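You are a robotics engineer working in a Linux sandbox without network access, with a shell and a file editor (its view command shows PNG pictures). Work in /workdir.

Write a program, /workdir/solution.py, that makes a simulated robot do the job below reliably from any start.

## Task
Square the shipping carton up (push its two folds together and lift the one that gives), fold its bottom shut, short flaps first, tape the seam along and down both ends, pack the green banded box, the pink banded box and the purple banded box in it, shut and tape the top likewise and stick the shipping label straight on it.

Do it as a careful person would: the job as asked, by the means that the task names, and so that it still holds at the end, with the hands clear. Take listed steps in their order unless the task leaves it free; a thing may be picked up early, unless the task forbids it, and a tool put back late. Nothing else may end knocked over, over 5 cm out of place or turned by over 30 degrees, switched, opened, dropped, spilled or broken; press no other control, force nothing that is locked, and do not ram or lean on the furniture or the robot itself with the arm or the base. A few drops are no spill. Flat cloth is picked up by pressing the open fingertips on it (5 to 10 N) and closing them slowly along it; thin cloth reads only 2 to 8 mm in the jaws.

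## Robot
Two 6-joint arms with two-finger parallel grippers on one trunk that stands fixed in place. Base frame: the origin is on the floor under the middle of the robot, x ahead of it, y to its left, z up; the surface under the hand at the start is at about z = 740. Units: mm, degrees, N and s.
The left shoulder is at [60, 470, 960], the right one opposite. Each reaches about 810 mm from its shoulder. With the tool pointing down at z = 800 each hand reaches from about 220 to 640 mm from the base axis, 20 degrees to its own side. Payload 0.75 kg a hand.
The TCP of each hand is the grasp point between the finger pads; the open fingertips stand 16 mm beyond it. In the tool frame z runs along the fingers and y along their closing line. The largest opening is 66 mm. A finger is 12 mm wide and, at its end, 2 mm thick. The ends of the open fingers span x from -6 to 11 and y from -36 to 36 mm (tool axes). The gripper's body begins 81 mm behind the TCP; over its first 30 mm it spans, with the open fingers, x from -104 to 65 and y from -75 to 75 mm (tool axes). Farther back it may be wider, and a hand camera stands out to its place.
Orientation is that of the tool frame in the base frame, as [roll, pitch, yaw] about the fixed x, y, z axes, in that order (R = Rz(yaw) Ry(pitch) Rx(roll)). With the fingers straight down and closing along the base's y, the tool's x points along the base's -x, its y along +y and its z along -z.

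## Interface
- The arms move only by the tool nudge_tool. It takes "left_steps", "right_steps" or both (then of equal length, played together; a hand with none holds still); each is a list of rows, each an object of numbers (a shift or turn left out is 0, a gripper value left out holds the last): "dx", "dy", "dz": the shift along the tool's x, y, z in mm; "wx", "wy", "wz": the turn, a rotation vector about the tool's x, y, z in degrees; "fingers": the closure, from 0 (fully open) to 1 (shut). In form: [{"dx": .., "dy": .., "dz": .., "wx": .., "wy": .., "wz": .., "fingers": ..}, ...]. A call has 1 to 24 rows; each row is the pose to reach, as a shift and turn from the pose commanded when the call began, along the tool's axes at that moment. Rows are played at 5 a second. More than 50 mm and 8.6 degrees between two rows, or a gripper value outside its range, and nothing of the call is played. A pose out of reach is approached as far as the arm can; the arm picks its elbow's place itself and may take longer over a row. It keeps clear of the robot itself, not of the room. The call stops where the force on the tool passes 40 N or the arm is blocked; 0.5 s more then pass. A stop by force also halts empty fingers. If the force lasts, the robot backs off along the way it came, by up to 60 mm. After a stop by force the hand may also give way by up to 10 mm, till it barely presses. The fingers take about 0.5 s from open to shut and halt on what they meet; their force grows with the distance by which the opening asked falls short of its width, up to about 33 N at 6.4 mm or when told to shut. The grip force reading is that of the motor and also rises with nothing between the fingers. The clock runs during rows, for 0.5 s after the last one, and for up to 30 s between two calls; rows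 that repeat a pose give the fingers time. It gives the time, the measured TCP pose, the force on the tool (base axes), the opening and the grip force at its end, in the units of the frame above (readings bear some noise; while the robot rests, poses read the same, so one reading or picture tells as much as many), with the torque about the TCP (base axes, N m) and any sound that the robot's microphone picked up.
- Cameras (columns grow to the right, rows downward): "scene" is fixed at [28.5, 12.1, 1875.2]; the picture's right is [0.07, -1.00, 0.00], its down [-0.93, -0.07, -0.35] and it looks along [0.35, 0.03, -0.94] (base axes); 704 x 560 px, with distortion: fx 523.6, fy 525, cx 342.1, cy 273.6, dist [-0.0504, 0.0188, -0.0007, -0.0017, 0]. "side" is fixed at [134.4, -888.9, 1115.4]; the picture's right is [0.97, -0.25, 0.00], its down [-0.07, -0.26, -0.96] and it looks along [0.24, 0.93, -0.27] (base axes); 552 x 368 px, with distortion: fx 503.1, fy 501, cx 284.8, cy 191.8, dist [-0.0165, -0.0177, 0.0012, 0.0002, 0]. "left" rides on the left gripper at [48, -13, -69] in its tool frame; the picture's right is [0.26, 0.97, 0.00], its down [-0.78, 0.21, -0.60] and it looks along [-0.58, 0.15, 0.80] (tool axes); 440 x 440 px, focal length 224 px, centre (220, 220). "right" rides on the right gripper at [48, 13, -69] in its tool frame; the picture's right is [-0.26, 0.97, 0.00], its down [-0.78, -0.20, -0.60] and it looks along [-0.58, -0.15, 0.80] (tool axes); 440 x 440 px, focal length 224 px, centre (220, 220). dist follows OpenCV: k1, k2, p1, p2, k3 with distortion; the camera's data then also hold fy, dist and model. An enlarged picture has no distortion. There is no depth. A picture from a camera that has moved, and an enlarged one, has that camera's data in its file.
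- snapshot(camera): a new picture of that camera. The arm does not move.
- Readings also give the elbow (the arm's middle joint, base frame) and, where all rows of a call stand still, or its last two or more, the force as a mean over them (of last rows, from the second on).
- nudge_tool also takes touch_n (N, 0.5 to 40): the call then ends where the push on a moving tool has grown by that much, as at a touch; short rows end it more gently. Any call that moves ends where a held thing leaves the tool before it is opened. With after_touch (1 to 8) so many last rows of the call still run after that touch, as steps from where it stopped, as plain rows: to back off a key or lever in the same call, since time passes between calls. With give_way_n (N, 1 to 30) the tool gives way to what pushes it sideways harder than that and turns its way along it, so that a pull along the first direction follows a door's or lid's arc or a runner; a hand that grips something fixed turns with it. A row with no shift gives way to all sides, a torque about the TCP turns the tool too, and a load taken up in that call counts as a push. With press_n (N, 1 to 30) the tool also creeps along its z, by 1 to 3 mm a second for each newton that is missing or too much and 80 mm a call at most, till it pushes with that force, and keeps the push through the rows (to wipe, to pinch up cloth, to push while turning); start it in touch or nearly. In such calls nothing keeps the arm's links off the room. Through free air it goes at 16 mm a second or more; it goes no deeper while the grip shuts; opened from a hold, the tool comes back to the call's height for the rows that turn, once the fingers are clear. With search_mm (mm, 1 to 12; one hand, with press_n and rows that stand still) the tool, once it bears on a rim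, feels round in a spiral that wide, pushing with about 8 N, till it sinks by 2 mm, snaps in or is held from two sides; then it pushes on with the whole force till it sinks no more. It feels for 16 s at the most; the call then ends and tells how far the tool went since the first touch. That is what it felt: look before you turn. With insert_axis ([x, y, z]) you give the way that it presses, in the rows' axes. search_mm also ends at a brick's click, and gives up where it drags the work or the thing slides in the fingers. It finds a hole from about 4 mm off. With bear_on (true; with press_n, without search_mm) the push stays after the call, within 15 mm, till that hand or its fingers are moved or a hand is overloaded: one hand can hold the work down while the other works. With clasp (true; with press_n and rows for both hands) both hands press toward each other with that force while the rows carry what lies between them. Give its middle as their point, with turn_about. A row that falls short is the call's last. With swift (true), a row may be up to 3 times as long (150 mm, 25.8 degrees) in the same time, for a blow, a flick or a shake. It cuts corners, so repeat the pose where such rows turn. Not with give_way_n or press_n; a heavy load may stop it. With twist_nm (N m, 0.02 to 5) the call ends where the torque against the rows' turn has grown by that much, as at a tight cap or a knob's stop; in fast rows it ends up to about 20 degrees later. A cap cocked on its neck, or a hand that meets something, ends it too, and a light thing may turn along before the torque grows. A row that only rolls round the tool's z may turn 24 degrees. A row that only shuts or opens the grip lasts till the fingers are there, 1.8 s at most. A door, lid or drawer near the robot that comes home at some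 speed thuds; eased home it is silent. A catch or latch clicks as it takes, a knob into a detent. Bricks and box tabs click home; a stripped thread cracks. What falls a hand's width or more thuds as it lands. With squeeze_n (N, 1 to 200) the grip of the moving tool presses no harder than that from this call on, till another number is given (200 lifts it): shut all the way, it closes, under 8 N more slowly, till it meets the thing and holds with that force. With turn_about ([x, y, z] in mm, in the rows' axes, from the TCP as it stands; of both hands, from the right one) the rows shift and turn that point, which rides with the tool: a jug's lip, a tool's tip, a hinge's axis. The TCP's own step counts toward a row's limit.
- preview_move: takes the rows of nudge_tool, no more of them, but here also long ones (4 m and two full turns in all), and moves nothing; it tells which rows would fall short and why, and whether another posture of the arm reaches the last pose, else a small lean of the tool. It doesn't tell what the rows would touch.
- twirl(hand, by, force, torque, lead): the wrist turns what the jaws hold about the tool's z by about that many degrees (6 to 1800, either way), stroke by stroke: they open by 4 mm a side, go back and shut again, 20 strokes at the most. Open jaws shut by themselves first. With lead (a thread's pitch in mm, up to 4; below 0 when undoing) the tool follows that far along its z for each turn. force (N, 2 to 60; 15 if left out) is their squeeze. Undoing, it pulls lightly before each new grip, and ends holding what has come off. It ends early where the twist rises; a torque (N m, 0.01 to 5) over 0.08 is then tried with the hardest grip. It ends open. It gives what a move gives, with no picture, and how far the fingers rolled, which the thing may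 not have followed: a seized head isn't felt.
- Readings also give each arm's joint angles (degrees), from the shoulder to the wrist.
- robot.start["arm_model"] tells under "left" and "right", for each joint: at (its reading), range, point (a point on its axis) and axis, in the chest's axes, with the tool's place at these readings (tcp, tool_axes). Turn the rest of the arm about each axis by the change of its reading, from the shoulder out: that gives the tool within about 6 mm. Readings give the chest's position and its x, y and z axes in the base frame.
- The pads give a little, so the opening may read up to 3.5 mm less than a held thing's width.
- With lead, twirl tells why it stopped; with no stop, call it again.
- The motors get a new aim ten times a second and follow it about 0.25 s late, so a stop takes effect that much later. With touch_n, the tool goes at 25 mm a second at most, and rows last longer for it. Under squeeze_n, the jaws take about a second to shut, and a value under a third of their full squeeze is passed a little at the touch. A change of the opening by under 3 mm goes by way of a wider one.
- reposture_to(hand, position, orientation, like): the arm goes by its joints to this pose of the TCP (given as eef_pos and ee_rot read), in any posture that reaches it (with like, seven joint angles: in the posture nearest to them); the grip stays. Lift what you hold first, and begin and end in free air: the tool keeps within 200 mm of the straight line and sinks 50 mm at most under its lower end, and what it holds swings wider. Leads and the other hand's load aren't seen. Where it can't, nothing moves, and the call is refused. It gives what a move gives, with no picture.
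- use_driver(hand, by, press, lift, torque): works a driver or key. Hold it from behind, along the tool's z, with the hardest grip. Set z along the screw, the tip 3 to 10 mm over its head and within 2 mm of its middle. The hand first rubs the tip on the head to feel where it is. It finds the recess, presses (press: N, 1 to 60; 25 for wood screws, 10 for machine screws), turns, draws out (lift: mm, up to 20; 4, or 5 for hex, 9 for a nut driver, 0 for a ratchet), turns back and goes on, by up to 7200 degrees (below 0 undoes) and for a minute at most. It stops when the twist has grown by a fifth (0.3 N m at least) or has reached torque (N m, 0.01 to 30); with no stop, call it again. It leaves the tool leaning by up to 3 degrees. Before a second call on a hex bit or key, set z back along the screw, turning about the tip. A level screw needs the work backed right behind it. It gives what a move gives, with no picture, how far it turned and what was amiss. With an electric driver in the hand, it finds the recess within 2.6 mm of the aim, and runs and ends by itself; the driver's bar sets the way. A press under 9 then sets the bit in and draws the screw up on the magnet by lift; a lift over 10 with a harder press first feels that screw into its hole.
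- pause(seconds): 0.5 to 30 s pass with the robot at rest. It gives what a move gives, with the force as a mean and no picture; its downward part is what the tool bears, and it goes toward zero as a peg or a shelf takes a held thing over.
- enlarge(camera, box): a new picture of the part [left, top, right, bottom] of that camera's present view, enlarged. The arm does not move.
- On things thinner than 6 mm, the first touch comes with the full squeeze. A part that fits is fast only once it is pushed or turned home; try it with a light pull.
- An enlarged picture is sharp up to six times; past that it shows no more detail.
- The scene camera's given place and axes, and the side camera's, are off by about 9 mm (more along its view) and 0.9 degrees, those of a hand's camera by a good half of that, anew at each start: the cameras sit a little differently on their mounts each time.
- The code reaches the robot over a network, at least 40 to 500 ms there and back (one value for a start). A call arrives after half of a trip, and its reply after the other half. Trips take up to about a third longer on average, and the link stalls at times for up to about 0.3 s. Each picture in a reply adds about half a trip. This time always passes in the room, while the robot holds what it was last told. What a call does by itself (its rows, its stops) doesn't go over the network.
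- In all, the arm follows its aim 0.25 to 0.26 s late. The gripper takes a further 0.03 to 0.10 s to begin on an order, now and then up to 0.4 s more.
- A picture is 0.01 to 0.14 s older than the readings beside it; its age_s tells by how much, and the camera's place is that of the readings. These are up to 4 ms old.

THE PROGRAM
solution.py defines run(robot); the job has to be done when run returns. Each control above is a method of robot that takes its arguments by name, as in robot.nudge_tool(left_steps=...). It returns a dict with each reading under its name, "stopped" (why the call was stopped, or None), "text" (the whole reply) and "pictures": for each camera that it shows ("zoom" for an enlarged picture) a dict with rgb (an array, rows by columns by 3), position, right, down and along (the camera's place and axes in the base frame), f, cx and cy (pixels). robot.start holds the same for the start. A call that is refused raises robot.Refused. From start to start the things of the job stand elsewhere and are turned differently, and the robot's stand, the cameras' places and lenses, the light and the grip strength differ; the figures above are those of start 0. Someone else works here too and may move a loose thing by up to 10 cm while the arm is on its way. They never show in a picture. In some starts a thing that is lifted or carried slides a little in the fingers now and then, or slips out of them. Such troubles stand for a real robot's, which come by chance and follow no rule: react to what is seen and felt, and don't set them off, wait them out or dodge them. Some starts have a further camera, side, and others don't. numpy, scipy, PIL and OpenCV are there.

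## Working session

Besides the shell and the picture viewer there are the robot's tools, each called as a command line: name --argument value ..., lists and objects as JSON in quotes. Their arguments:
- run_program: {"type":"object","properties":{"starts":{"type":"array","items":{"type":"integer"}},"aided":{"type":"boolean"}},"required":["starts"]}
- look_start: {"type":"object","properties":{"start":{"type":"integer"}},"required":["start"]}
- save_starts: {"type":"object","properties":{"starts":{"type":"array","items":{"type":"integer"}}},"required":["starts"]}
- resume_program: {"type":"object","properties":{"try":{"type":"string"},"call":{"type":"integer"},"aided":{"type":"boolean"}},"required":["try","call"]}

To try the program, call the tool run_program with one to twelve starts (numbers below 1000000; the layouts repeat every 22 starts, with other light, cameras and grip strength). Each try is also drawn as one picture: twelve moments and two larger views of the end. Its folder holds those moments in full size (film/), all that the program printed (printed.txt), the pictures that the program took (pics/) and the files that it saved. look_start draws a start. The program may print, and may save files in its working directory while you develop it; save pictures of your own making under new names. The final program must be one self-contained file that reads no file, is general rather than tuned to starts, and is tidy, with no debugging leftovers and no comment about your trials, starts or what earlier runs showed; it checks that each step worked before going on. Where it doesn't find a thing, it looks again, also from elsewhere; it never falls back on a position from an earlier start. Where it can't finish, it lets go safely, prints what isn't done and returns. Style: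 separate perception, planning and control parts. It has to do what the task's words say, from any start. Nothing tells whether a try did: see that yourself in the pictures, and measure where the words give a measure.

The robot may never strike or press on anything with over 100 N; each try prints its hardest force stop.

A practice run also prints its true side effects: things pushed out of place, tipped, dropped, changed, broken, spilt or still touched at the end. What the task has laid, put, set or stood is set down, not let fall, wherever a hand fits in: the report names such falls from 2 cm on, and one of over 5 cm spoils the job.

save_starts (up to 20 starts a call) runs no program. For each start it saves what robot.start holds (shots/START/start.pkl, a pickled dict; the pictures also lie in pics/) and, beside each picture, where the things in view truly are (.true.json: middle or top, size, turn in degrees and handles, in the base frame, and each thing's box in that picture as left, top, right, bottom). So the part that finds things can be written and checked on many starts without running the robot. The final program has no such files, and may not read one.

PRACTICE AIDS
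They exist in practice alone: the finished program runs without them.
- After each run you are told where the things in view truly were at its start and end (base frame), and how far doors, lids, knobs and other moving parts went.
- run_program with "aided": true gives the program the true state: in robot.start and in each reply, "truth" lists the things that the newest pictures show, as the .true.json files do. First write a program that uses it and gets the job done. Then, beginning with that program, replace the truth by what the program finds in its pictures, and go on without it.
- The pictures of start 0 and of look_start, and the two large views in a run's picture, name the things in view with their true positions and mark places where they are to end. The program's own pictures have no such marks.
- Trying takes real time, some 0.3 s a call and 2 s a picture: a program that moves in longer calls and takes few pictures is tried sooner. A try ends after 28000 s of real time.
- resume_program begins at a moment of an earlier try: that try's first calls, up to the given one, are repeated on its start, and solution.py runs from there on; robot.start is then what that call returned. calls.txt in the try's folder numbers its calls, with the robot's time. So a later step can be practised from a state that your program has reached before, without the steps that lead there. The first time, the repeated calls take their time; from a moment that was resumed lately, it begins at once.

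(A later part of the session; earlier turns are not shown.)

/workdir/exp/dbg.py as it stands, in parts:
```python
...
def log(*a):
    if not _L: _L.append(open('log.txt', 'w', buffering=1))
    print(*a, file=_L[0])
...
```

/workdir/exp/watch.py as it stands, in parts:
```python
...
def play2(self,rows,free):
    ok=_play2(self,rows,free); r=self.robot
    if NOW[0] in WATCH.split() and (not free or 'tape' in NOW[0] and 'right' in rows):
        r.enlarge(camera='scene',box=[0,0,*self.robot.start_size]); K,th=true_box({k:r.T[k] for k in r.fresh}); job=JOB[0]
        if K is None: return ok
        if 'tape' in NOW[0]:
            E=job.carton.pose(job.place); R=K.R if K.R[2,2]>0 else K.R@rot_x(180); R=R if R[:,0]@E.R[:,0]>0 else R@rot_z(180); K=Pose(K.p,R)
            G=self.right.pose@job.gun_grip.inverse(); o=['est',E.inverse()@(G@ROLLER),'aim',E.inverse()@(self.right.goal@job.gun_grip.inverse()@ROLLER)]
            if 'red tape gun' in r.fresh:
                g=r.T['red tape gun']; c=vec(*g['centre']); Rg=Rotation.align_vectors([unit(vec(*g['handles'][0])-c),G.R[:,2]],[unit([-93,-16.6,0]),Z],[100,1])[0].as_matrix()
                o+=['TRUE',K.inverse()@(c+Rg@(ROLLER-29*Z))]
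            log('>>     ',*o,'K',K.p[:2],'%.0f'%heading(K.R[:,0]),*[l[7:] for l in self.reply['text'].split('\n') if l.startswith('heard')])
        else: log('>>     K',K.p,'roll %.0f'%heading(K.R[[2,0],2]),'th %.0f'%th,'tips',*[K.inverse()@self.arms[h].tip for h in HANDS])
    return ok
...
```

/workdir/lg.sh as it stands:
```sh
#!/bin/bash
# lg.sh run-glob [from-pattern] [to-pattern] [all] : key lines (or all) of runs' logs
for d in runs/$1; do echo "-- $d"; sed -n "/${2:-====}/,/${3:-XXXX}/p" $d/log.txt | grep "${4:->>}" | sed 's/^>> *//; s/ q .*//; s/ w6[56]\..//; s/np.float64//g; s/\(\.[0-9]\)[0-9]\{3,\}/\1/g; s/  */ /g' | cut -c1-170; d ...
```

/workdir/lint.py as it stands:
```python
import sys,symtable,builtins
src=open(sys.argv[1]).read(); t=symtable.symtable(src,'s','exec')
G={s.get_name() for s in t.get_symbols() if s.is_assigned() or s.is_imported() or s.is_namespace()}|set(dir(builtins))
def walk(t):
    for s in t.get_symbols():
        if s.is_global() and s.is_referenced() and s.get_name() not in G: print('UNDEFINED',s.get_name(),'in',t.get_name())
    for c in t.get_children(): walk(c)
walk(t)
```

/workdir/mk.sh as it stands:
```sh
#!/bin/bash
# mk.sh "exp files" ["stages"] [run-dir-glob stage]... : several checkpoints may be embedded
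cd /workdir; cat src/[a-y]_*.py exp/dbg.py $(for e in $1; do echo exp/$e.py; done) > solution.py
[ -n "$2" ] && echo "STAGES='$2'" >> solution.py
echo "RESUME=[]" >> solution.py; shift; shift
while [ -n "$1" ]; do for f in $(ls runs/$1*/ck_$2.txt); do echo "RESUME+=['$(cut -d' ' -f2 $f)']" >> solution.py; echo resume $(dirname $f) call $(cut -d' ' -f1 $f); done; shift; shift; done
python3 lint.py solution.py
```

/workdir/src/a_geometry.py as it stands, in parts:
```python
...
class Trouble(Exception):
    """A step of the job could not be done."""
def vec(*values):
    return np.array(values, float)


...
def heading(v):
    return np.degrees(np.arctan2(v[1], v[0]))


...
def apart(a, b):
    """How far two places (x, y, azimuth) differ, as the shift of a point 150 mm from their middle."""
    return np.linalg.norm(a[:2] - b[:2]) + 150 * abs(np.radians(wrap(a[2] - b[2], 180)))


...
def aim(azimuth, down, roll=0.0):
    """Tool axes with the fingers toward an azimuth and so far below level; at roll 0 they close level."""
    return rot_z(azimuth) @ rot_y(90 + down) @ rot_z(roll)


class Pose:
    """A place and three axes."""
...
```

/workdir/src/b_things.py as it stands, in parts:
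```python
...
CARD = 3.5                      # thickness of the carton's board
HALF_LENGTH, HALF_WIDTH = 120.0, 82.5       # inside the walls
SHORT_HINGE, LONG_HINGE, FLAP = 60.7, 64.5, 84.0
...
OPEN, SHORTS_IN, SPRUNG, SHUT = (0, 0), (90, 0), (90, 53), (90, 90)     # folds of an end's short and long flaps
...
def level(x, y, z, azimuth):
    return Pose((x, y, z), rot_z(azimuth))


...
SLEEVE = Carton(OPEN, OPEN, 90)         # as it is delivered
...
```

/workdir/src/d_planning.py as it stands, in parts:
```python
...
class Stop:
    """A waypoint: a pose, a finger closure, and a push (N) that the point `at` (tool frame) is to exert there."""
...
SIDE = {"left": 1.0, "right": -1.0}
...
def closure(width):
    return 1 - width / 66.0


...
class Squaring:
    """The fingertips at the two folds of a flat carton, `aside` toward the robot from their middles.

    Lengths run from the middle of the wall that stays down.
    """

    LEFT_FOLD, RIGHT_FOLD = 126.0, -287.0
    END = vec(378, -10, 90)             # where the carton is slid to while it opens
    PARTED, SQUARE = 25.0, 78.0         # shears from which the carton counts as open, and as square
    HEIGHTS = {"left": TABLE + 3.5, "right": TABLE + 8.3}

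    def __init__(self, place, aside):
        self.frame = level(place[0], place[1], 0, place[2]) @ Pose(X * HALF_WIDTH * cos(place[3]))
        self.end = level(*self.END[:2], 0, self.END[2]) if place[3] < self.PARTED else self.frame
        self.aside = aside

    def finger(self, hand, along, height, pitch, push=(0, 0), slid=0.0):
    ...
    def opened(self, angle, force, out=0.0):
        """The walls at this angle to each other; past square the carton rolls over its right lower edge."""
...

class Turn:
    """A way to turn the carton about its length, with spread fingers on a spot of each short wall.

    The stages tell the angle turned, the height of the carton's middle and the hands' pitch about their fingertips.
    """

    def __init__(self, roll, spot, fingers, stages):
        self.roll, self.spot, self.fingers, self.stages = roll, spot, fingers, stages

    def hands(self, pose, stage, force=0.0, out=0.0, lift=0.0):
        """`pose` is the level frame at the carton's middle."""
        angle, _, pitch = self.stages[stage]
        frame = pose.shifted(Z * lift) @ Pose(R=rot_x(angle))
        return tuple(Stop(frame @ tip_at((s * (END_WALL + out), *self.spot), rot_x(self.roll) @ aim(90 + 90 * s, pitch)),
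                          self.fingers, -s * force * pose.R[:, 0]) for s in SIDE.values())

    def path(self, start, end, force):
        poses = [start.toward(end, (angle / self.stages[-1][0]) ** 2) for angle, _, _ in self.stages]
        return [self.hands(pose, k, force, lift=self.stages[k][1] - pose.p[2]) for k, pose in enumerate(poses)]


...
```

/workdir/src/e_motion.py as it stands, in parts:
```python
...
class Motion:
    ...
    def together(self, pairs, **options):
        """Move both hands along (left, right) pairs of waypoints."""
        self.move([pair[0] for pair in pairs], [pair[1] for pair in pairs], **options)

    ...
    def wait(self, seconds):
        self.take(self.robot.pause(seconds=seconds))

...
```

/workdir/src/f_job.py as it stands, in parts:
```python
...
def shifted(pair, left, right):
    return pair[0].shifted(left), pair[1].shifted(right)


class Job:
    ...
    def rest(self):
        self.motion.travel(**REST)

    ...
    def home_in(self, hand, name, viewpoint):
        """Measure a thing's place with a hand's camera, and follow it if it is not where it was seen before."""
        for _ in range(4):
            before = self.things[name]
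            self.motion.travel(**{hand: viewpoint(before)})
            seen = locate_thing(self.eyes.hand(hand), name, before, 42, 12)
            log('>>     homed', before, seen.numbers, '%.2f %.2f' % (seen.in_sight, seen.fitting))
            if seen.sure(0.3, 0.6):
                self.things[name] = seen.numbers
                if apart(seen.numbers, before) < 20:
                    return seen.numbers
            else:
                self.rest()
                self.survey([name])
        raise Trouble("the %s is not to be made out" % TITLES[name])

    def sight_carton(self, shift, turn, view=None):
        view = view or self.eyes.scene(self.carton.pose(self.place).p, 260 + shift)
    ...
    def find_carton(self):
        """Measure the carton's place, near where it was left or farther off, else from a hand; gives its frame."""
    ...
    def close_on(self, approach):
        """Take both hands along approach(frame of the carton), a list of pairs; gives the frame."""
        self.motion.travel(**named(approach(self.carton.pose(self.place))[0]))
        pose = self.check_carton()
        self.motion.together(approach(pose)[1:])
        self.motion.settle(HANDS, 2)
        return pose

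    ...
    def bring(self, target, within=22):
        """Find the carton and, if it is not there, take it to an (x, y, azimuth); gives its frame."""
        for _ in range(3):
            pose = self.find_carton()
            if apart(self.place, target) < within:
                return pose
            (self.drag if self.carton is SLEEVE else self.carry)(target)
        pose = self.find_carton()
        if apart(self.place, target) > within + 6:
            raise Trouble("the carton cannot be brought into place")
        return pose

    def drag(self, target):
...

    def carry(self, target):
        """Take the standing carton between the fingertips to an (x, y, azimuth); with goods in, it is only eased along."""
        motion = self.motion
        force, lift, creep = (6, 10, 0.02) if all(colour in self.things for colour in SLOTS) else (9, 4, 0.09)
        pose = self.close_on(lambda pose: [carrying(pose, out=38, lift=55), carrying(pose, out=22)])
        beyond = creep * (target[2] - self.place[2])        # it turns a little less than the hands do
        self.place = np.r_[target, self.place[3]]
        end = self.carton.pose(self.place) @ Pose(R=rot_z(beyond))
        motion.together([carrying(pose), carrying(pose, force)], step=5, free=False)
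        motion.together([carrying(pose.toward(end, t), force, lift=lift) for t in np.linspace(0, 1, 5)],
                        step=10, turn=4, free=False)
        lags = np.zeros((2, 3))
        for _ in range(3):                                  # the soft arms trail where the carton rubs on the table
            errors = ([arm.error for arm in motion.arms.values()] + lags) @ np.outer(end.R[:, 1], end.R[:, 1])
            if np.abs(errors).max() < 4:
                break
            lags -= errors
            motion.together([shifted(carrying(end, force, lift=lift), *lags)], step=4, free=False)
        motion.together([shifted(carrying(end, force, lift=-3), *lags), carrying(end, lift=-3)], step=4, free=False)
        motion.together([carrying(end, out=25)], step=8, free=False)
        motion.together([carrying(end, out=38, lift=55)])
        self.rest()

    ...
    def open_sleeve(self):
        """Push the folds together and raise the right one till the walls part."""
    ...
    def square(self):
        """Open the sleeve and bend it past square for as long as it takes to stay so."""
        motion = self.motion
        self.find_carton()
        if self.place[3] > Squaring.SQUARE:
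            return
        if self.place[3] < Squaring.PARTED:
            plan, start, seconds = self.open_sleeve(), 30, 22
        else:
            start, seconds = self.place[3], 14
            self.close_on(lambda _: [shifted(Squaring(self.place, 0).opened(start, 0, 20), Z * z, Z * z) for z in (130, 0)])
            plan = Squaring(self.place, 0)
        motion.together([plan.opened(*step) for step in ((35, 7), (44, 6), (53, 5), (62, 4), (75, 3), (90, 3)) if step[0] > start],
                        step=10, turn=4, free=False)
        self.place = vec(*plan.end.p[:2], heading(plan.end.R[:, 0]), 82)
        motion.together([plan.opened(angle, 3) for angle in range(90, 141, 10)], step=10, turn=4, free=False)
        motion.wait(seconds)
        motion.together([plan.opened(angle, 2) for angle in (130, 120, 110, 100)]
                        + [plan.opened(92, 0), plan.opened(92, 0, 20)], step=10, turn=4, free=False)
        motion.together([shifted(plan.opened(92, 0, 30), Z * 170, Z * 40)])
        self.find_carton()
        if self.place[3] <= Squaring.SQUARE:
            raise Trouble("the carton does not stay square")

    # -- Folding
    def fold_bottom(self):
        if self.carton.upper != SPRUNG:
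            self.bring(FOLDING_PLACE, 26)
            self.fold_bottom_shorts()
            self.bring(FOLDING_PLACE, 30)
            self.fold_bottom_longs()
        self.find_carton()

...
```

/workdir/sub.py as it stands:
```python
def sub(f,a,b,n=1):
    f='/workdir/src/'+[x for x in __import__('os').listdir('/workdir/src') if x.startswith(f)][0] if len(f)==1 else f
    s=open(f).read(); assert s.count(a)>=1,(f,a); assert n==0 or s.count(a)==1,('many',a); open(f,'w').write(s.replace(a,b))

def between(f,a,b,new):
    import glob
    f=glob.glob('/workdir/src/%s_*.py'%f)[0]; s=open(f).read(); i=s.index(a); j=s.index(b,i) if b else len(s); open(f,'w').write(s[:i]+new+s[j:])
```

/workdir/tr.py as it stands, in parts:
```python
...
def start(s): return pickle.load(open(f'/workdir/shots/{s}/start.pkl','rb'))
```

View /workdir/tmp/v.png

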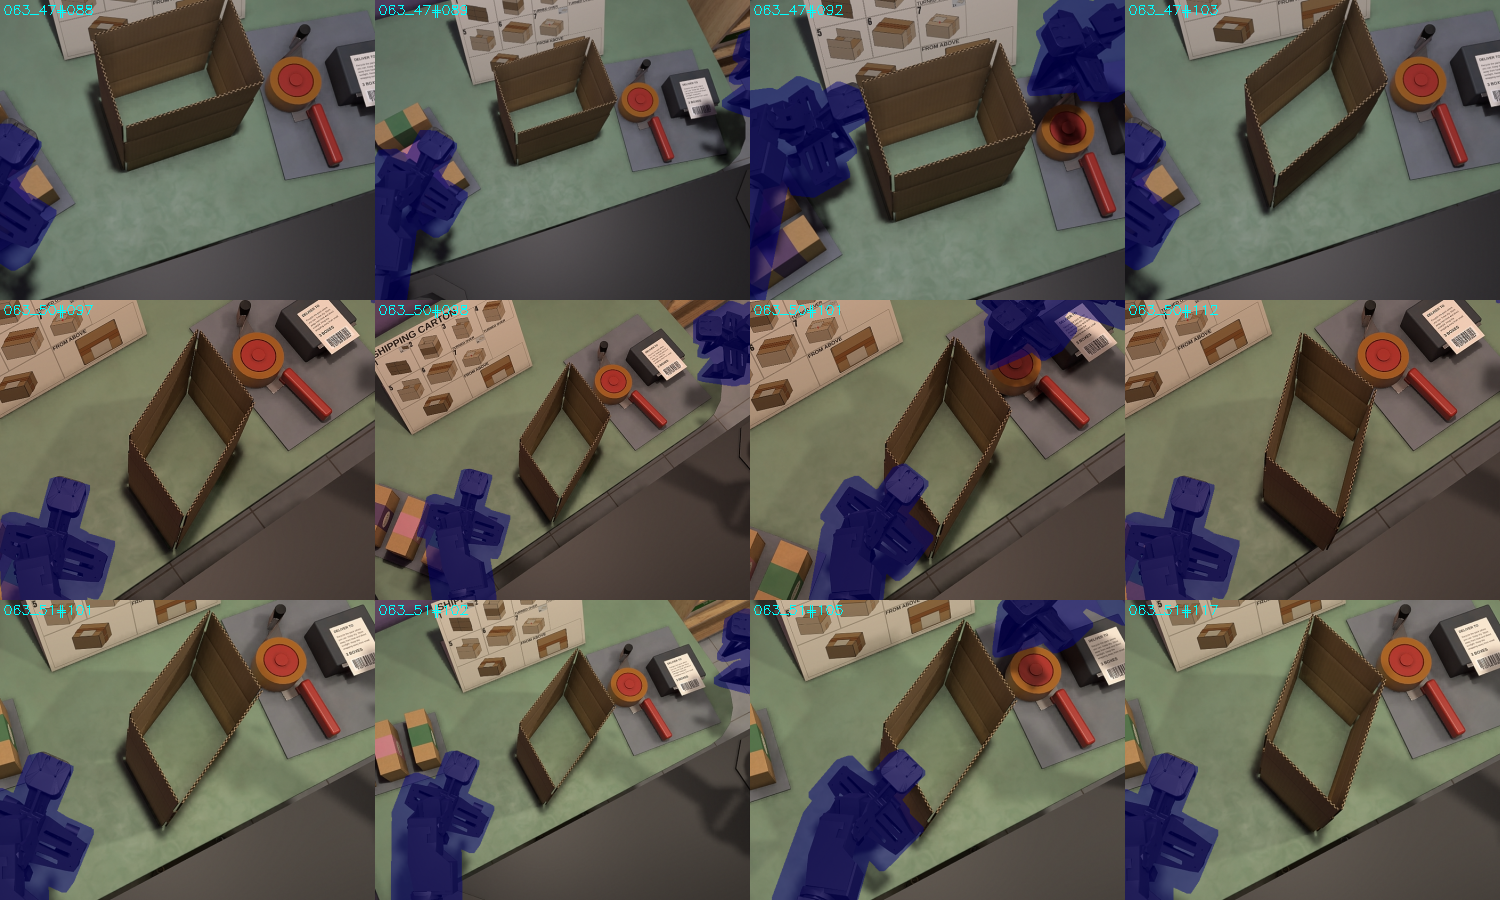

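```bash
cd /workdir && ./lg.sh 063_start47 '#92 true' '#103 true' . | cut -c1-110;  ./lg.sh 063_start50 '#88 true' '#97 true' . | cut -c1-110; ./lg.sh 063_start48 '==== stand' '==== bottom' . | cut -c1-110 | sed -n '6,30p'; grep -h -A1 "==== stand\|==== bottom" runs/06[23]*/log.txt | grep -o "th [0-9]*" | paste - - | tr '\t\n' '>|'
```

```text
-- runs/063_start47
#92 true [471.5 22.5 888.1] az 91.3 up [ 0 0 -100] th 89 
seen [471.4 20.9 90.9 92.2] 0.93 0.74
 #93 t235 l tip 469 167 930 err -2.1 2.0 0.3 r0.4 F 0 0 3 w0.1
 #93 t235 r tip 474 -126 930 err -3.3 1.8 -2.4 r0.9 F 1 0 4 w0.1
 #94 t236 l tip 469 167 930 err 1.1 0.1 -0.3 r0.1 F -9 6 0 w0.1
 #94 t236 r tip 474 -126 930 err -2.1 1.5 -4.1 r0.5 F 8 5 -2 w0.1
 #95 t238 r tip 474 -126 930 err -0.2 1.3 -0.4 r0.4 F 0 1 -6 w0.1
 #96 t240 l tip 469 145 930 err 4.5 1.8 -0.6 r0.8 F -8 13 0 w0.1
 #96 t240 r tip 473 -104 930 err 5.1 -2.5 1.4 r0.9 F -11 -14 0 w0.1
 #97 t244 l tip 368 144 940 err -6.6 -12.6 1.0 r1.5 F 10 -7 -1 w0.1
 #97 t244 r tip 368 -104 940 err -7.6 8.7 3.3 r1.2 F 9 7 -1 w0.1
 #98 t245 l tip 375 144 940 err -9.2 -12.5 1.7 r1.4 F -8 4 0 w0.1
 #98 t245 r tip 376 -105 940 err -8.8 11.8 5.7 r1.7 F -8 -7 -1 w0.1
 #99 t247 l tip 368 144 928 err -0.2 -1.8 -2.3 r0.5 F 7 -5 -2 w0.1
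 #99 t247 r tip 368 -104 928 err -1.5 1.1 -0.9 r0.2 F 9 8 -2 w0.1
 #100 t249 l tip 368 169 930 err -0.4 -0.7 -1.2 r0.1 F 8 -5 -2 w0.1
 #100 t249 r tip 368 -129 930 err -0.3 0.2 -0.2 r0.4 F 9 8 -2 w0.1
 #101 t250 l tip 368 182 986 err -1.6 0.4 -0.6 r0.3 F 0 -1 -6 w0.1
 #101 t250 r tip 368 -142 986 err 1.4 -0.6 1.0 r0.7 F 1 2 -6 w0.1
 #102 t252 l tip 320 320 1080 err -0.1 -1.2 1.7 r0.9 F 5 -3 2 w0.1
 #102 t252 r tip 320 -320 1080 err 0.8 -1.8 -0.5 r0.8 F 7 4 4 w0.1
#103 true [427. 14.5 888.2] az 113.0 up [ 0 0 -100] th 66 
-- runs/063_start50
#88 true [380.4 -12.4 824.7] az 89.1 up [100 -2 0] th 79 
seen [384.3 -15.4 89.1 80. ] 0.93 0.93
 #89 t200 l tip 367 131 850 err 0.8 0.0 0.6 r0.1 F -8 6 3 w59.7
 #89 t200 r tip 362 -162 850 err -1.3 1.4 0.2 r0.3 F -10 -4 3 w59.4
 #90 t202 l tip 366 109 850 err 5.2 1.2 0.6 r1.1 F -5 14 4 w59.6
 #90 t202 r tip 362 -140 850 err 2.7 -0.1 -1.2 r0.6 F -11 -14 3 w59.4
 #91 t208 l tip 392 134 941 err -10.7 -10.5 1.3 r2.1 F 8 -2 -7 w59.7
 #91 t208 r tip 391 -114 941 err -10.4 8.6 2.2 r2.2 F 7 3 -7 w59.4
 #92 t210 l tip 393 144 923 err -9.6 -10.3 3.6 r2.1 F 8 -4 -5 w59.8
 #92 t210 r tip 393 -105 923 err -8.1 10.1 8.1 r2.0 F -1 -3 -6 w59.0
 #93 t212 l tip 393 144 906 err -1.3 -0.6 0.5 r0.2 F 2 -1 3 w59.8
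 #93 t212 r tip 393 -105 906 err -2.6 2.0 0.6 r1.0 F 2 0 3 w59.0
 #94 t213 l tip 393 170 908 err -0.6 0.3 0.9 r0.2 F 7 -5 -6 w59.8
 #94 t213 r tip 393 -130 908 err -1.4 0.5 0.3 r0.9 F 8 6 -7 w59.0
 #95 t215 l tip 393 190 1038 err -1.0 1.1 1.1 r0.3 F 1 -1 -6 w59.8
 #95 t215 r tip 393 -150 1038 err 0.4 -1.3 2.0 r0.5 F 1 0 -7 w59.0
 #96 t220 l tip 320 320 1080 err -1.4 -1.3 0.9 r0.8 F 0 0 -6 w59.8
 #96 t220 r tip 320 -320 1080 err 0.6 -1.1 2.2 r1.1 F 0 1 -6 w59.0
#97 true [383.3 23. 888.2] az 114.4 up [ 0 0 -100] th 64 
 #81 t194 r tip 359 -183 960 err 3.1 -1.3 3.5 r0.7 F -9 -3 1 w59.1
#82 true [379. -13.6 824.8] az 88.7 up [100 -2 0] th 80 
seen [383.4 -14.4 88.6 80.2] 1.00 0.90
 #83 t197 l tip 367 133 850 err -0.3 -0.7 0.5 r0.2 F -9 5 4 w58.9
 #83 t197 r tip 360 -160 850 err -0.2 0.8 1.2 r0.3 F -7 -3 5 w59.1
 #84 t199 l tip 367 111 850 err 6.1 2.3 0.2 r1.0 F -3 14 2 w58.9
 #84 t199 r tip 360 -138 850 err 2.1 0.1 -0.3 r0.7 F -10 -14 2 w59.1
 #85 t205 l tip 392 135 941 err 3.2 3.5 -2.6 r0.9 F 9 6 -10 w58.7
 #85 t205 r tip 390 -114 941 err 5.2 -3.0 -0.3 r1.1 F 9 -6 -7 w58.8
 #86 t206 l tip 393 144 923 err 0.7 3.2 -4.3 r0.7 F 8 5 -9 w58.7
 #86 t206 r tip 393 -105 923 err 5.6 -4.9 -0.9 r0.8 F 3 -9 -8 w59.0
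 #87 t209 l tip 393 144 906 err 1.2 3.1 -1.6 r0.5 F -2 3 5 w59.0
 #87 t209 r tip 393 -105 906 err 5.5 -5.5 -0.1 r1.0 F 2 -3 2 w59.0
 #88 t211 l tip 393 170 908 err -0.2 0.6 -1.2 r0.4 F 8 -4 -7 w58.9
 #88 t211 r tip 393 -130 908 err 1.8 0.2 -1.3 r0.5 F 6 5 -6 w59.0
 #89 t212 l tip 393 190 1038 err -1.0 1.5 0.2 r0.2 F 0 -2 -7 w58.9
 #89 t212 r tip 393 -150 1038 err -0.5 -0.5 1.2 r0.2 F 2 1 -6 w59.0
 #90 t217 l tip 320 320 1080 err -1.9 -1.0 -0.8 r0.7 F 1 0 -5 w58.9
 #90 t217 r tip 320 -320 1080 err -4.9 1.9 -0.5 r0.4 F 1 1 -4 w59.0
#91 true [372.5 19. 888.2] az 92.6 up [ 0 0 -100] th 86 
seen [377.2 18.7 91.7 92.9] 1.00 0.90
==== bottom #91 t217
```

```bash
cd /workdir && sed -i "s/^WATCH=.*/WATCH='stand'; Motion.ROWS=3/; s/'tape' in NOW\[0\]/'seal' in NOW[0]/g" exp/watch.py && ./mk.sh "watch" "square stand" '063_start5[01]' square
```

```text
resume runs/063_start50 call 85
resume runs/063_start51 call 86
```

resume_program --try "063_start50" --call 85 --aided true

```text
start 50: the program ran to its end; ended at 238 s after 56 calls; force stops 0; side effects: none; picture: runs/064_start50/film.png
truly, at the start (base frame, mm): green banded box middle [362.0, 407.0, 800.0], turned -56.0 degrees; shipping carton inside top [411.0, 131.0, 826.0], turned -87.0 degrees; pink banded box middle [443.0, 465.0, 800.0], turned -54.0 degrees; purple banded box middle [524.0, 523.0, 800.0], turned -52.0 degrees; shipping label middle [448.0, -399.0, 821.0], turned -90.0 degrees; shipping carton back bottom flap middle [372.0, -36.0, 751.0], turned to 0.0 degrees (shut 90.0, open 0.0); shipping carton right bottom flap middle [377.0, -73.0, 745.0], turned to -0.0 degrees (shut 90.0, open 0.0); shipping carton front bottom flap middle [363.0, 129.0, 742.0], turned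 to 0.0 degrees (shut 90.0, open 0.0); shipping carton left bottom flap middle [365.0, 167.0, 749.0], turned to 0.0 degrees (shut 90.0, open 0.0); shipping carton back wall middle [478.0, -30.0, 751.0], turned to 178.0 degrees (shut 90.0, open 0.0); shipping carton right wall middle [480.0, -68.0, 745.0], turned to 2.0 degrees (shut 90.0, open 0.0); shipping carton left wall middle [467.0, 172.0, 749.0], turned to 2.0 degrees (shut 90.0, open 0.0); shipping carton back top flap middle [584.0, -25.0, 751.0], turned to 0.0 degrees (shut 90.0, open 0.0); red tape gun middle [445.0, -257.0, 775.0], turned 5.0 degrees; goods board middle [443.0, 465.0, 743.0], turned -54.0 degrees; shipping carton front top flap middle [576.0, 140.0, 742.0], turned to 0.0 degrees (shut 90.0, open 0.0)
truly, at the end (base frame, mm): shipping carton middle [286.0, 22.0, 888.0], turned -65.0 degrees; green banded box middle [362.0, 407.0, 800.0], turned -56.0 degrees; shipping carton inside top [362.0, 58.0, 947.0], turned -65.0 degrees; pink banded box middle [443.0, 465.0, 800.0], turned -54.0 degrees; purple banded box middle [524.0, 523.0, 800.0], turned -52.0 degrees; shipping label middle [448.0, -399.0, 821.0], turned -90.0 degrees; shipping carton left bottom flap middle [319.0, 133.0, 991.0], turned to 0.0 degrees (shut 90.0, open 0.0); shipping carton right bottom flap middle [421.0, -88.0, 991.0], turned to -0.0 degrees (shut 90.0, open 0.0); shipping carton left wall middle [319.0, 133.0, 888.0], turned to 64.5 degrees (shut 90.0, open 0.0); shipping carton front bottom flap middle [286.0, 22.0, 995.0], turned to 0.3 degrees (shut 90.0, open 0.0); shipping carton right wall middle [421.0, -88.0, 888.0], turned to 64.5 degrees (shut 90.0, open 0.0); shipping carton back bottom flap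 middle [454.0, 23.0, 995.0], turned to 0.0 degrees (shut 90.0, open 0.0); label feeder middle [474.0, -399.0, 783.0], turned -90.0 degrees; red tape gun middle [445.0, -257.0, 775.0], turned 5.0 degrees; shipping carton left top flap middle [319.0, 133.0, 785.0], turned to 0.0 degrees (shut 90.0, open 0.0); tape gun board middle [462.0, -329.0, 743.0], turned -90.0 degrees
truly, parts that move: shipping carton back bottom flap turns from 90 (shut) to 0 (open) degrees: 0 at the start, 0 to 0 on the way, 0 at the end; shipping carton right bottom flap turns from 90 (shut) to 0 (open) degrees: -0 at the start, -0 to -0 on the way, -0 at the end; shipping carton front bottom flap turns from 90 (shut) to 0 (open) degrees: 0 at the start, 0 to 0.3 on the way, 0.3 at the end; shipping carton left bottom flap turns from 90 (shut) to 0 (open) degrees: 0 at the start, 0 to 0 on the way, 0 at the end; shipping carton back wall turns from 90 (shut) to 0 (open) degrees: 178 at the start, 45 to 178 on the way, 115.5 at the end; shipping carton right wall turns from 90 (shut) to 0 (open) degrees: 2 at the start, 2 to 135 on the way, 64.5 at the end; shipping carton left wall turns from 90 (shut) to 0 (open) degrees: 2 at the start, 2 to 135 on the way, 64.5 at the end; shipping carton back top flap turns from 90 (shut) to 0 (open) degrees: 0 at the start, 0 to 6.3 on the way, 1.3 at the end
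```

```bash
cd /workdir && ./lg.sh '064*' '====' XX . | grep -A2 -B2 "K \[" | cut -c1-110 | awk '/ l tip/{l=$8" "$9" "$10} / r tip/{r=$8" "$9" "$10} /K \[/{print $0," L",l," R",r}'; cd runs/064*; ls pics | wc -l
```

```text
K [379.6 -12.2 824.7] roll 90 th 79 tips [130.4 25.7 -15. ] [-136.6 25.4 -15.6]  L err 0.9 0.3  R err 0.6 -0.1
K [371.6 -10.1 825.8] roll 90 th 84 tips [120.7 24.8 -14.9] [-130.5 24.6 3.6]  L err 3.6 2.1  R err 0.3 -0.7
K [374.5 -10.8 828. ] roll 90 th 84 tips [120.4 25.1 -15. ] [-129.4 19.7 -0.2]  L err 4.7 1.5  R err 1.5 0.3
K [372.9 -10.8 864.1] roll 94 th 77 tips [117.5 25.1 -15.1] [-126.3 -7. -1.7]  L err 1.5 0.3  R err -1.7 3.1
K [372.4 -12.5 903.6] roll 112 th 69 tips [114.6 23.5 -17.9] [-118.8 -22.3 6.9]  L err -2.7 -4.4  R err -2.7 5.5
K [376.2 -12.1 923.8] roll 124 th 65 tips [112.4 22.9 -18.8] [-111.8 -33.9 5.5]  L err -5.6 -7.7  R err -7.3 8.7
K [380.5 -9.9 935. ] roll 136 th 64 tips [111.4 22.5 -20.6] [-112.2 -32.3 5.1]  L err -5.7 -8.5  R err -7.1 8.3
K [369.5 -5.9 934. ] roll 166 th 63 tips [107.8 34.4 -20.7] [-115.1 -22.7 0.7]  L err -8.4 -9.0  R err -8.5 7.7
K [370. -2.1 940.3] roll 176 th 63 tips [109.1 35.4 -21.8] [-114.9 -22.8 -2.8]  L err -8.6 -7.9  R err -10.8 8.1
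K [377.9 3. 937.5] roll 176 th 63 tips [111.1 29.9 -23.7] [-113.8 -27.8 -9.1]  L err -10.2 -7.6  R err -11.8 8.6
K [380. 9.7 924.5] roll -175 th 62 tips [112.7 28.4 -24.8] [-113.9 -29.7 -10.4]  L err -9.5 -6.8  R err -10.6 7.2
K [380.3 16.1 912.9] roll -164 th 61 tips [114.2 28.1 -25.7] [-113.2 -30. -11. ]  L err -8.6 -6.6  R err -7.8 6.9
K [379.5 17.6 907.8] roll -160 th 61 tips [114.1 27.8 -26.1] [-113.2 -30.4 -11. ]  L err -9.7 -7.7  R err -7.4 6.2
K [380.7 18.5 900.6] roll -163 th 60 tips [114. 28.8 -24.9] [-112.7 -31.5 -11.1]  L err -8.9 -6.8  R err -8.0 7.3
K [370.2 23. 894.2] roll -176 th 62 tips [ 98.8 53.9 -19. ] [-112.4 -37.4 -12.7]  L err -11.0 -8.8  R err -11.6 10.0
K [370. 22.5 888. ] roll -180 th 64 tips [102.1 70.7 -17.9] [-122.9 -36.2 -19.1]  L err -2.5 0.5  R err -3.4 0.5
K [370. 22.5 888.1] roll 180 th 64 tips [118.9 79.8 -21.3] [-140. -43.1 -22. ]  L err -1.4 0.8  R err -2.5 0.7
K [370. 22.5 888.1] roll 180 th 64 tips [123.9 82.1 -21.9] [-146.4 -46.4 -22.5]  L err -1.4 0.0  R err -2.7 -0.2
46
```

```bash
cd /workdir && cat > tmp/e1.py <<'EOF'
from sub import *
between('f','''        self.place = vec(*plan.end.p[:2]''','    # -- Folding','''        for _ in range(4):
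            self.place = vec(*plan.end.p[:2], heading(plan.end.R[:, 0]), 86)
            motion.together([plan.opened(angle, 3) for angle in range(90, 141, 10)], step=10, turn=4, free=False)
            motion.wait(seconds)
            motion.together([plan.opened(angle, 2) for angle in (130, 120, 110, 100)]
                            + [plan.opened(92, 0), plan.opened(92, 0, 20)], step=10, turn=4, free=False)
            self.find_carton()
            seconds = 8
            if not 70 < self.place[3] < 87:
                break
        motion.together([shifted(plan.opened(92, 0, 30), Z * 170, Z * 40)], free=False)
        if self.place[3] <= Squaring.SQUARE:
            raise Trouble("the carton does not stay square")

''')
sub('f','self.open_sleeve(), 30, 22','self.open_sleeve(), 30, 28')
sub('d','25.0, 78.0 ','25.0, 80.0 ')
sub('d','''class Turn:''','''def round_flaps(carton, place, width, lift=0.0):
    """Each hand round the top of a short flap of the standing sleeve, which shears at a touch if it is not held so."""
    pose = carton.pose(place)
    walls = [pose @ level(s * HALF_LENGTH, 0, SHORT_HINGE + FLAP + lift, 90 - place[3]) for s in SIDE.values()]
    return tuple(Stop(wall @ Pose((s * CARD / 2, 15, -12), aim(-90, 72)), closure(width)) for wall, s in zip(walls, SIDE.values()))


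class Turn:''')
sub('f','''        for _ in range(3):
            pose = self.find_carton()
            if apart(self.place, target) < within:
                return pose
            (self.drag if self.carton is SLEEVE else self.carry)(target)
        pose = self.find_carton()
        if apart(self.place, target) > within + 6:
            raise Trouble("the carton cannot be brought into place")
        return pose
''','''        floppy = self.carton is not SLEEVE and self.carton.upper == self.carton.lower == OPEN
        move = self.drag if self.carton is SLEEVE else self.shift_sleeve if floppy else self.carry

        def off():
            return max(apart(self.place, target), floppy * 4 * abs(self.place[3] - 90))
        for _ in range(3):
            pose = self.find_carton()
            if off() < within:
                return pose
            move(target)
        pose = self.find_carton()
        if off() > within + 6:
            raise Trouble("the carton cannot be brought into place")
        return pose
''')
sub('f','''    def carry(self, target):''','''    def shift_sleeve(self, target):
        """Take the standing sleeve by its flaps to an (x, y, azimuth), and set it square there."""
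        motion, carton = self.motion, self.carton
        self.close_on(lambda _: [round_flaps(carton, self.place, 46, lift) for lift in (60, 0)])
        start, self.place = self.place, np.r_[target, 90]
        motion.together([round_flaps(carton, start, 0)] * 5, free=False)
        log('>> flaps', self.left.width, self.right.width)
        beyond = self.place + (0, 0, 0, 0.3 * (90 - start[3]))              # its folds spring back a little
        motion.together([round_flaps(carton, place, 0, 5) for place in np.linspace(start, beyond, 6)], step=10, turn=3, free=False)
        motion.wait(3)
        motion.together([round_flaps(carton, self.place, 0, -1)] * 3 + [round_flaps(carton, self.place, 46)] * 4, step=5, turn=3, free=False)
        motion.together([round_flaps(carton, self.place, 46, 70)], step=15)
        self.rest()

    def carry(self, target):''')
EOF
PYTHONPATH=. python3 tmp/e1.py; sed -i "s/^WATCH=.*/WATCH='bottom'; Motion.ROWS=6/" exp/watch.py; ./mk.sh "watch" "stand bottom" '063_start5[01]' stand '063_start47' stand
```

```text
resume runs/063_start50 call 98
resume runs/063_start51 call 102
resume runs/063_start47 call 89
```

resume_program --try "063_start50" --call 98 --aided true

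```text
start 50: the program ran to its end; ended at 341 s after 71 calls; force stops 0; side effects: none; picture: runs/065_start50/film.png
truly, at the start (base frame, mm): green banded box middle [362.0, 407.0, 800.0], turned -56.0 degrees; shipping carton inside top [411.0, 131.0, 826.0], turned -87.0 degrees; pink banded box middle [443.0, 465.0, 800.0], turned -54.0 degrees; purple banded box middle [524.0, 523.0, 800.0], turned -52.0 degrees; shipping label middle [448.0, -399.0, 821.0], turned -90.0 degrees; shipping carton back bottom flap middle [372.0, -36.0, 751.0], turned to 0.0 degrees (shut 90.0, open 0.0); shipping carton right bottom flap middle [377.0, -73.0, 745.0], turned to -0.0 degrees (shut 90.0, open 0.0); shipping carton front bottom flap middle [363.0, 129.0, 742.0], turned to 0.0 degrees (shut 90.0, open 0.0); shipping carton left bottom flap middle [365.0, 167.0, 749.0], turned to 0.0 degrees (shut 90.0, open 0.0); shipping carton back wall middle [478.0, -30.0, 751.0], turned to 178.0 degrees (shut 90.0, open 0.0); shipping carton right wall middle [480.0, -68.0, 745.0], turned to 2.0 degrees (shut 90.0, open 0.0); shipping carton left wall middle [467.0, 172.0, 749.0], turned to 2.0 degrees (shut 90.0, open 0.0); shipping carton back top flap middle [584.0, -25.0, 751.0], turned to 0.0 degrees (shut 90.0, open 0.0); red tape gun middle [445.0, -257.0, 775.0], turned 5.0 degrees; goods board middle [443.0, 465.0, 743.0], turned -54.0 degrees; shipping carton front top flap middle [576.0, 140.0, 742.0], turned to 0.0 degrees (shut 90.0, open 0.0)
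truly, at the end (base frame, mm): shipping carton middle [281.0, 23.0, 888.0], turned -85.0 degrees; green banded box middle [362.0, 407.0, 800.0], turned -56.0 degrees; shipping carton inside top [365.0, 30.0, 947.0], turned -85.0 degrees; pink banded box middle [443.0, 465.0, 800.0], turned -54.0 degrees; purple banded box middle [524.0, 523.0, 800.0], turned -52.0 degrees; shipping label middle [448.0, -399.0, 821.0], turned -90.0 degrees; shipping carton left bottom flap middle [359.0, 110.0, 945.0], turned to 94.6 degrees (shut 90.0, open 0.0); shipping carton left wall middle [355.0, 152.0, 888.0], turned to 90.3 degrees (shut 90.0, open 0.0); shipping carton right bottom flap middle [372.0, -49.0, 947.0], turned to 92.9 degrees (shut 90.0, open 0.0); shipping carton right wall middle [376.0, -91.0, 888.0], turned to 90.3 degrees (shut 90.0, open 0.0); shipping carton front bottom flap middle [315.0, 25.0, 978.0], turned to 53.5 degrees (shut 90.0, open 0.0); shipping carton back bottom flap middle [416.0, 35.0, 978.0], turned to 53.4 degrees (shut 90.0, open 0.0); shipping carton left top flap middle [355.0, 152.0, 785.0], turned to 0.0 degrees (shut 90.0, open 0.0); label feeder middle [474.0, -399.0, 783.0], turned -90.0 degrees; red tape gun middle [445.0, -257.0, 775.0], turned 5.0 degrees; shipping carton back wall middle [449.0, 38.0, 888.0], turned to 89.7 degrees (shut 90.0, open 0.0)
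truly, parts that move: shipping carton back bottom flap turns from 90 (shut) to 0 (open) degrees: 0 at the start, 0 to 90.4 on the way, 53.4 at the end; shipping carton right bottom flap turns from 90 (shut) to 0 (open) degrees: -0 at the start, -0.4 to 152.4 on the way, 92.9 at the end; shipping carton front bottom flap turns from 90 (shut) to 0 (open) degrees: 0 at the start, 0 to 90.5 on the way, 53.5 at the end; shipping carton left bottom flap turns from 90 (shut) to 0 (open) degrees: 0 at the start, -0.4 to 155.1 on the way, 94.6 at the end; shipping carton back wall turns from 90 (shut) to 0 (open) degrees: 178 at the start, 83.4 to 178 on the way, 89.7 at the end; shipping carton right wall turns from 90 (shut) to 0 (open) degrees: 2 at the start, 2 to 96.6 on the way, 90.3 at the end; shipping carton left wall turns from 90 (shut) to 0 (open) degrees: 2 at the start, 2 to 96.6 on the way, 90.3 at the end; shipping carton back top flap turns from 90 (shut) to 0 (open) degrees: 0 at the start, -0.6 to 2.6 on the way, 2.3 at the end
```

resume_program --try "063_start47" --call 89 --aided true

```text
start 47: the program ran to its end; ended at 328 s after 49 calls; force stops 0; side effects: none; picture: runs/066_start47/film.png
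truly, at the start (base frame, mm): shipping carton middle [418.0, 101.0, 742.0], turned -97.0 degrees; green banded box middle [569.0, 420.0, 800.0], turned 103.0 degrees; shipping carton inside top [360.0, 108.0, 826.0], turned -97.0 degrees; pink banded box middle [472.0, 394.0, 800.0], turned 105.0 degrees; purple banded box middle [376.0, 368.0, 800.0], turned 107.0 degrees; shipping label middle [397.0, -402.0, 821.0], turned -97.0 degrees; shipping carton back wall middle [398.0, -63.0, 751.0], turned to 178.0 degrees (shut 90.0, open 0.0); shipping carton back bottom flap middle [292.0, -49.0, 751.0], turned to 0.0 degrees (shut 90.0, open 0.0); shipping carton right wall middle [393.0, -100.0, 745.0], turned to 2.0 degrees (shut 90.0, open 0.0); shipping carton right bottom flap middle [291.0, -87.0, 745.0], turned to -0.0 degrees (shut 90.0, open 0.0); shipping carton back top flap middle [503.0, -76.0, 751.0], turned to 0.0 degrees (shut 90.0, open 0.0); shipping carton front bottom flap middle [313.0, 114.0, 742.0], turned to 0.0 degrees (shut 90.0, open 0.0); red tape gun middle [413.0, -260.0, 775.0], turned -2.0 degrees; goods board middle [472.0, 394.0, 743.0], turned 105.0 degrees; shipping carton left wall middle [423.0, 138.0, 749.0], turned to 2.0 degrees (shut 90.0, open 0.0); shipping carton left bottom flap middle [321.0, 151.0, 749.0], turned to 0.0 degrees (shut 90.0, open 0.0)
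truly, at the end (base frame, mm): shipping carton middle [300.0, 25.0, 888.0], turned -87.0 degrees; green banded box middle [569.0, 420.0, 800.0], turned 103.0 degrees; shipping carton inside top [384.0, 30.0, 947.0], turned -87.0 degrees; pink banded box middle [472.0, 394.0, 800.0], turned 105.0 degrees; purple banded box middle [376.0, 368.0, 800.0], turned 107.0 degrees; shipping label middle [397.0, -402.0, 821.0], turned -97.0 degrees; shipping carton left bottom flap middle [380.0, 110.0, 946.0], turned to 94.2 degrees (shut 90.0, open 0.0); shipping carton left wall middle [378.0, 152.0, 888.0], turned to 90.1 degrees (shut 90.0, open 0.0); shipping carton right bottom flap middle [389.0, -50.0, 947.0], turned to 92.9 degrees (shut 90.0, open 0.0); shipping carton right wall middle [391.0, -92.0, 888.0], turned to 90.1 degrees (shut 90.0, open 0.0); shipping carton front bottom flap middle [334.0, 27.0, 977.0], turned to 53.5 degrees (shut 90.0, open 0.0); shipping carton back bottom flap middle [435.0, 33.0, 978.0], turned to 53.5 degrees (shut 90.0, open 0.0); label feeder middle [423.0, -405.0, 783.0], turned -97.0 degrees; red tape gun middle [413.0, -260.0, 775.0], turned -2.0 degrees; shipping carton left top flap middle [378.0, 152.0, 785.0], turned to 0.0 degrees (shut 90.0, open 0.0); tape gun board middle [420.0, -334.0, 743.0], turned -97.0 degrees
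truly, parts that move: shipping carton back wall turns from 90 (shut) to 0 (open) degrees: 178 at the start, 45 to 178 on the way, 89.9 at the end; shipping carton back bottom flap turns from 90 (shut) to 0 (open) degrees: 0 at the start, 0 to 90.5 on the way, 53.5 at the end; shipping carton right wall turns from 90 (shut) to 0 (open) degrees: 2 at the start, 2 to 135 on the way, 90.1 at the end; shipping carton right bottom flap turns from 90 (shut) to 0 (open) degrees: -0 at the start, -0 to 152.3 on the way, 92.9 at the end; shipping carton back top flap turns from 90 (shut) to 0 (open) degrees: 0 at the start, -1 to 2.7 on the way, 2.2 at the end; shipping carton front bottom flap turns from 90 (shut) to 0 (open) degrees: 0 at the start, 0 to 90.5 on the way, 53.5 at the end; shipping carton left wall turns from 90 (shut) to 0 (open) degrees: 2 at the start, 2 to 135 on the way, 90.1 at the end; shipping carton left bottom flap turns from 90 (shut) to 0 (open) degrees: 0 at the start, 0 to 154.4 on the way, 94.2 at the end
```

```bash
cd /workdir && ./lg.sh '06[56]*' | grep -v seen | cut -c1-110 | awk '/^K/{n++; if(n>9)next} /^--/{n=0} {print}'
```

```text
-- runs/065_start50
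==== bottom #98 t220
#99 true [379.2 23. 888.2] az 112.2 up [ 0 0 -100] th 65 
#102 true [379.1 22.9 888. ] az 112.1 up [ 0 0 -100] th 65 
K [380.9 20.6 888. ] roll 180 th 65 tips [ 120.9 -3.8 -115.7] [-122.1 -6.2 -118.5]
flaps 2.4 2.4
K [371.4 22.2 893. ] roll -180 th 80 tips [ 120.1 -4.7 -116.2] [-123.8 -5.9 -118.7]
K [362.3 22.3 893.5] roll -180 th 97 tips [ 118.2 -4.3 -116.1] [-125.5 -4.5 -118.4]
K [362.5 22.1 888.1] roll 180 th 90 tips [ 119.9 -4.3 -118.1] [-124.4 -3.9 -120.3]
K [362.5 22.1 888.1] roll 180 th 90 tips [ 119.8 -4.2 -118.5] [-124.3 -3.8 -120.5]
#121 true [362.4 22. 888.2] az 90.2 up [ 0 0 -100] th 90 
#124 true [362.5 22.1 888.1] az 90.2 up [ 0 0 -100] th 90 
K [364.2 22.4 888.7] roll -180 th 90 tips [ 109.9 12.4 -121.1] [-114.8 16.3 -120.9]
K [363.5 23.1 887.9] roll 180 th 89 tips [ 74.8 12.7 -93.1] [-80.9 15.8 -94.3]
K [362.3 23.1 887.9] roll 180 th 89 tips [ 75. 12. -55.1] [-81. 13.1 -54.9]
K [364.5 23.1 888. ] roll -180 th 89 tips [ 99.7 12. -32.6] [-104.2 12.3 -33.8]
#145 true [365.4 23.1 888.2] az 90.3 up [ 0 0 -100] th 89 leB=95 riB=93
#149 true [365.4 23.2 888. ] az 90.3 up [ 0 0 -100] th 89 leB=95 riB=93
#169 true [365.4 30.4 888.1] az 94.9 up [ 0 0 -100] th 90 baB=53 frB=54 leB=95 riB=93
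-- runs/066_start47
==== bottom #89 t220
#90 true [384.5 21. 888.1] az 89.8 up [ 0 0 -100] th 90 
#91 true [384.5 21. 888.1] az 89.8 up [ 0 0 -100] th 90 
#94 true [384.5 21. 888. ] az 89.8 up [ 0 0 -100] th 90 
K [387. 19.1 888. ] roll -180 th 90 tips [ 111.2 13.1 -120.9] [-114. 11.4 -121.8]
K [385.8 19. 887.8] roll 180 th 90 tips [ 76.4 12.5 -92. ] [-79. 10.3 -93.9]
K [384.7 19.1 887.8] roll 180 th 90 tips [ 77.9 11. -53.9] [-79.3 7.7 -54. ]
K [387. 19. 887.9] roll 180 th 90 tips [101.9 11.5 -32.6] [-102.8 6.8 -31.8]
K [387.9 19. 887.8] roll 180 th 90 tips [ 80.4 12.3 -68.6] [-81.9 8.6 -67. ]
K [387.9 19. 887.8] roll 180 th 90 tips [ 107.8 13.1 -109.7] [-107.4 5.9 -108.3]
K [387.9 19. 887.8] roll 180 th 90 tips [ 126.5 13.2 -129.6] [-125.8 5.4 -128.3]
#114 true [387.9 19. 887.8] az 90.5 up [ 0 0 -100] th 90 leB=94 riB=93
#118 true [387.9 19. 887.8] az 90.5 up [ 0 0 -100] th 90 leB=94 riB=93 frT=5
K [389.6 24.3 888. ] roll 180 th 88 tips [ 28. 75.8 -123.2] [ 42.7 -74.9 -132.5]
K [380.5 30.1 887.5] roll 180 th 90 tips [ 31.7 61.6 -118.7] [ 40. -41.8 -116.3]
#138 true [384.5 30. 888.1] az 93.2 up [ 0 0 -100] th 90 baB=54 frB=54 leB=94 riB=93
```

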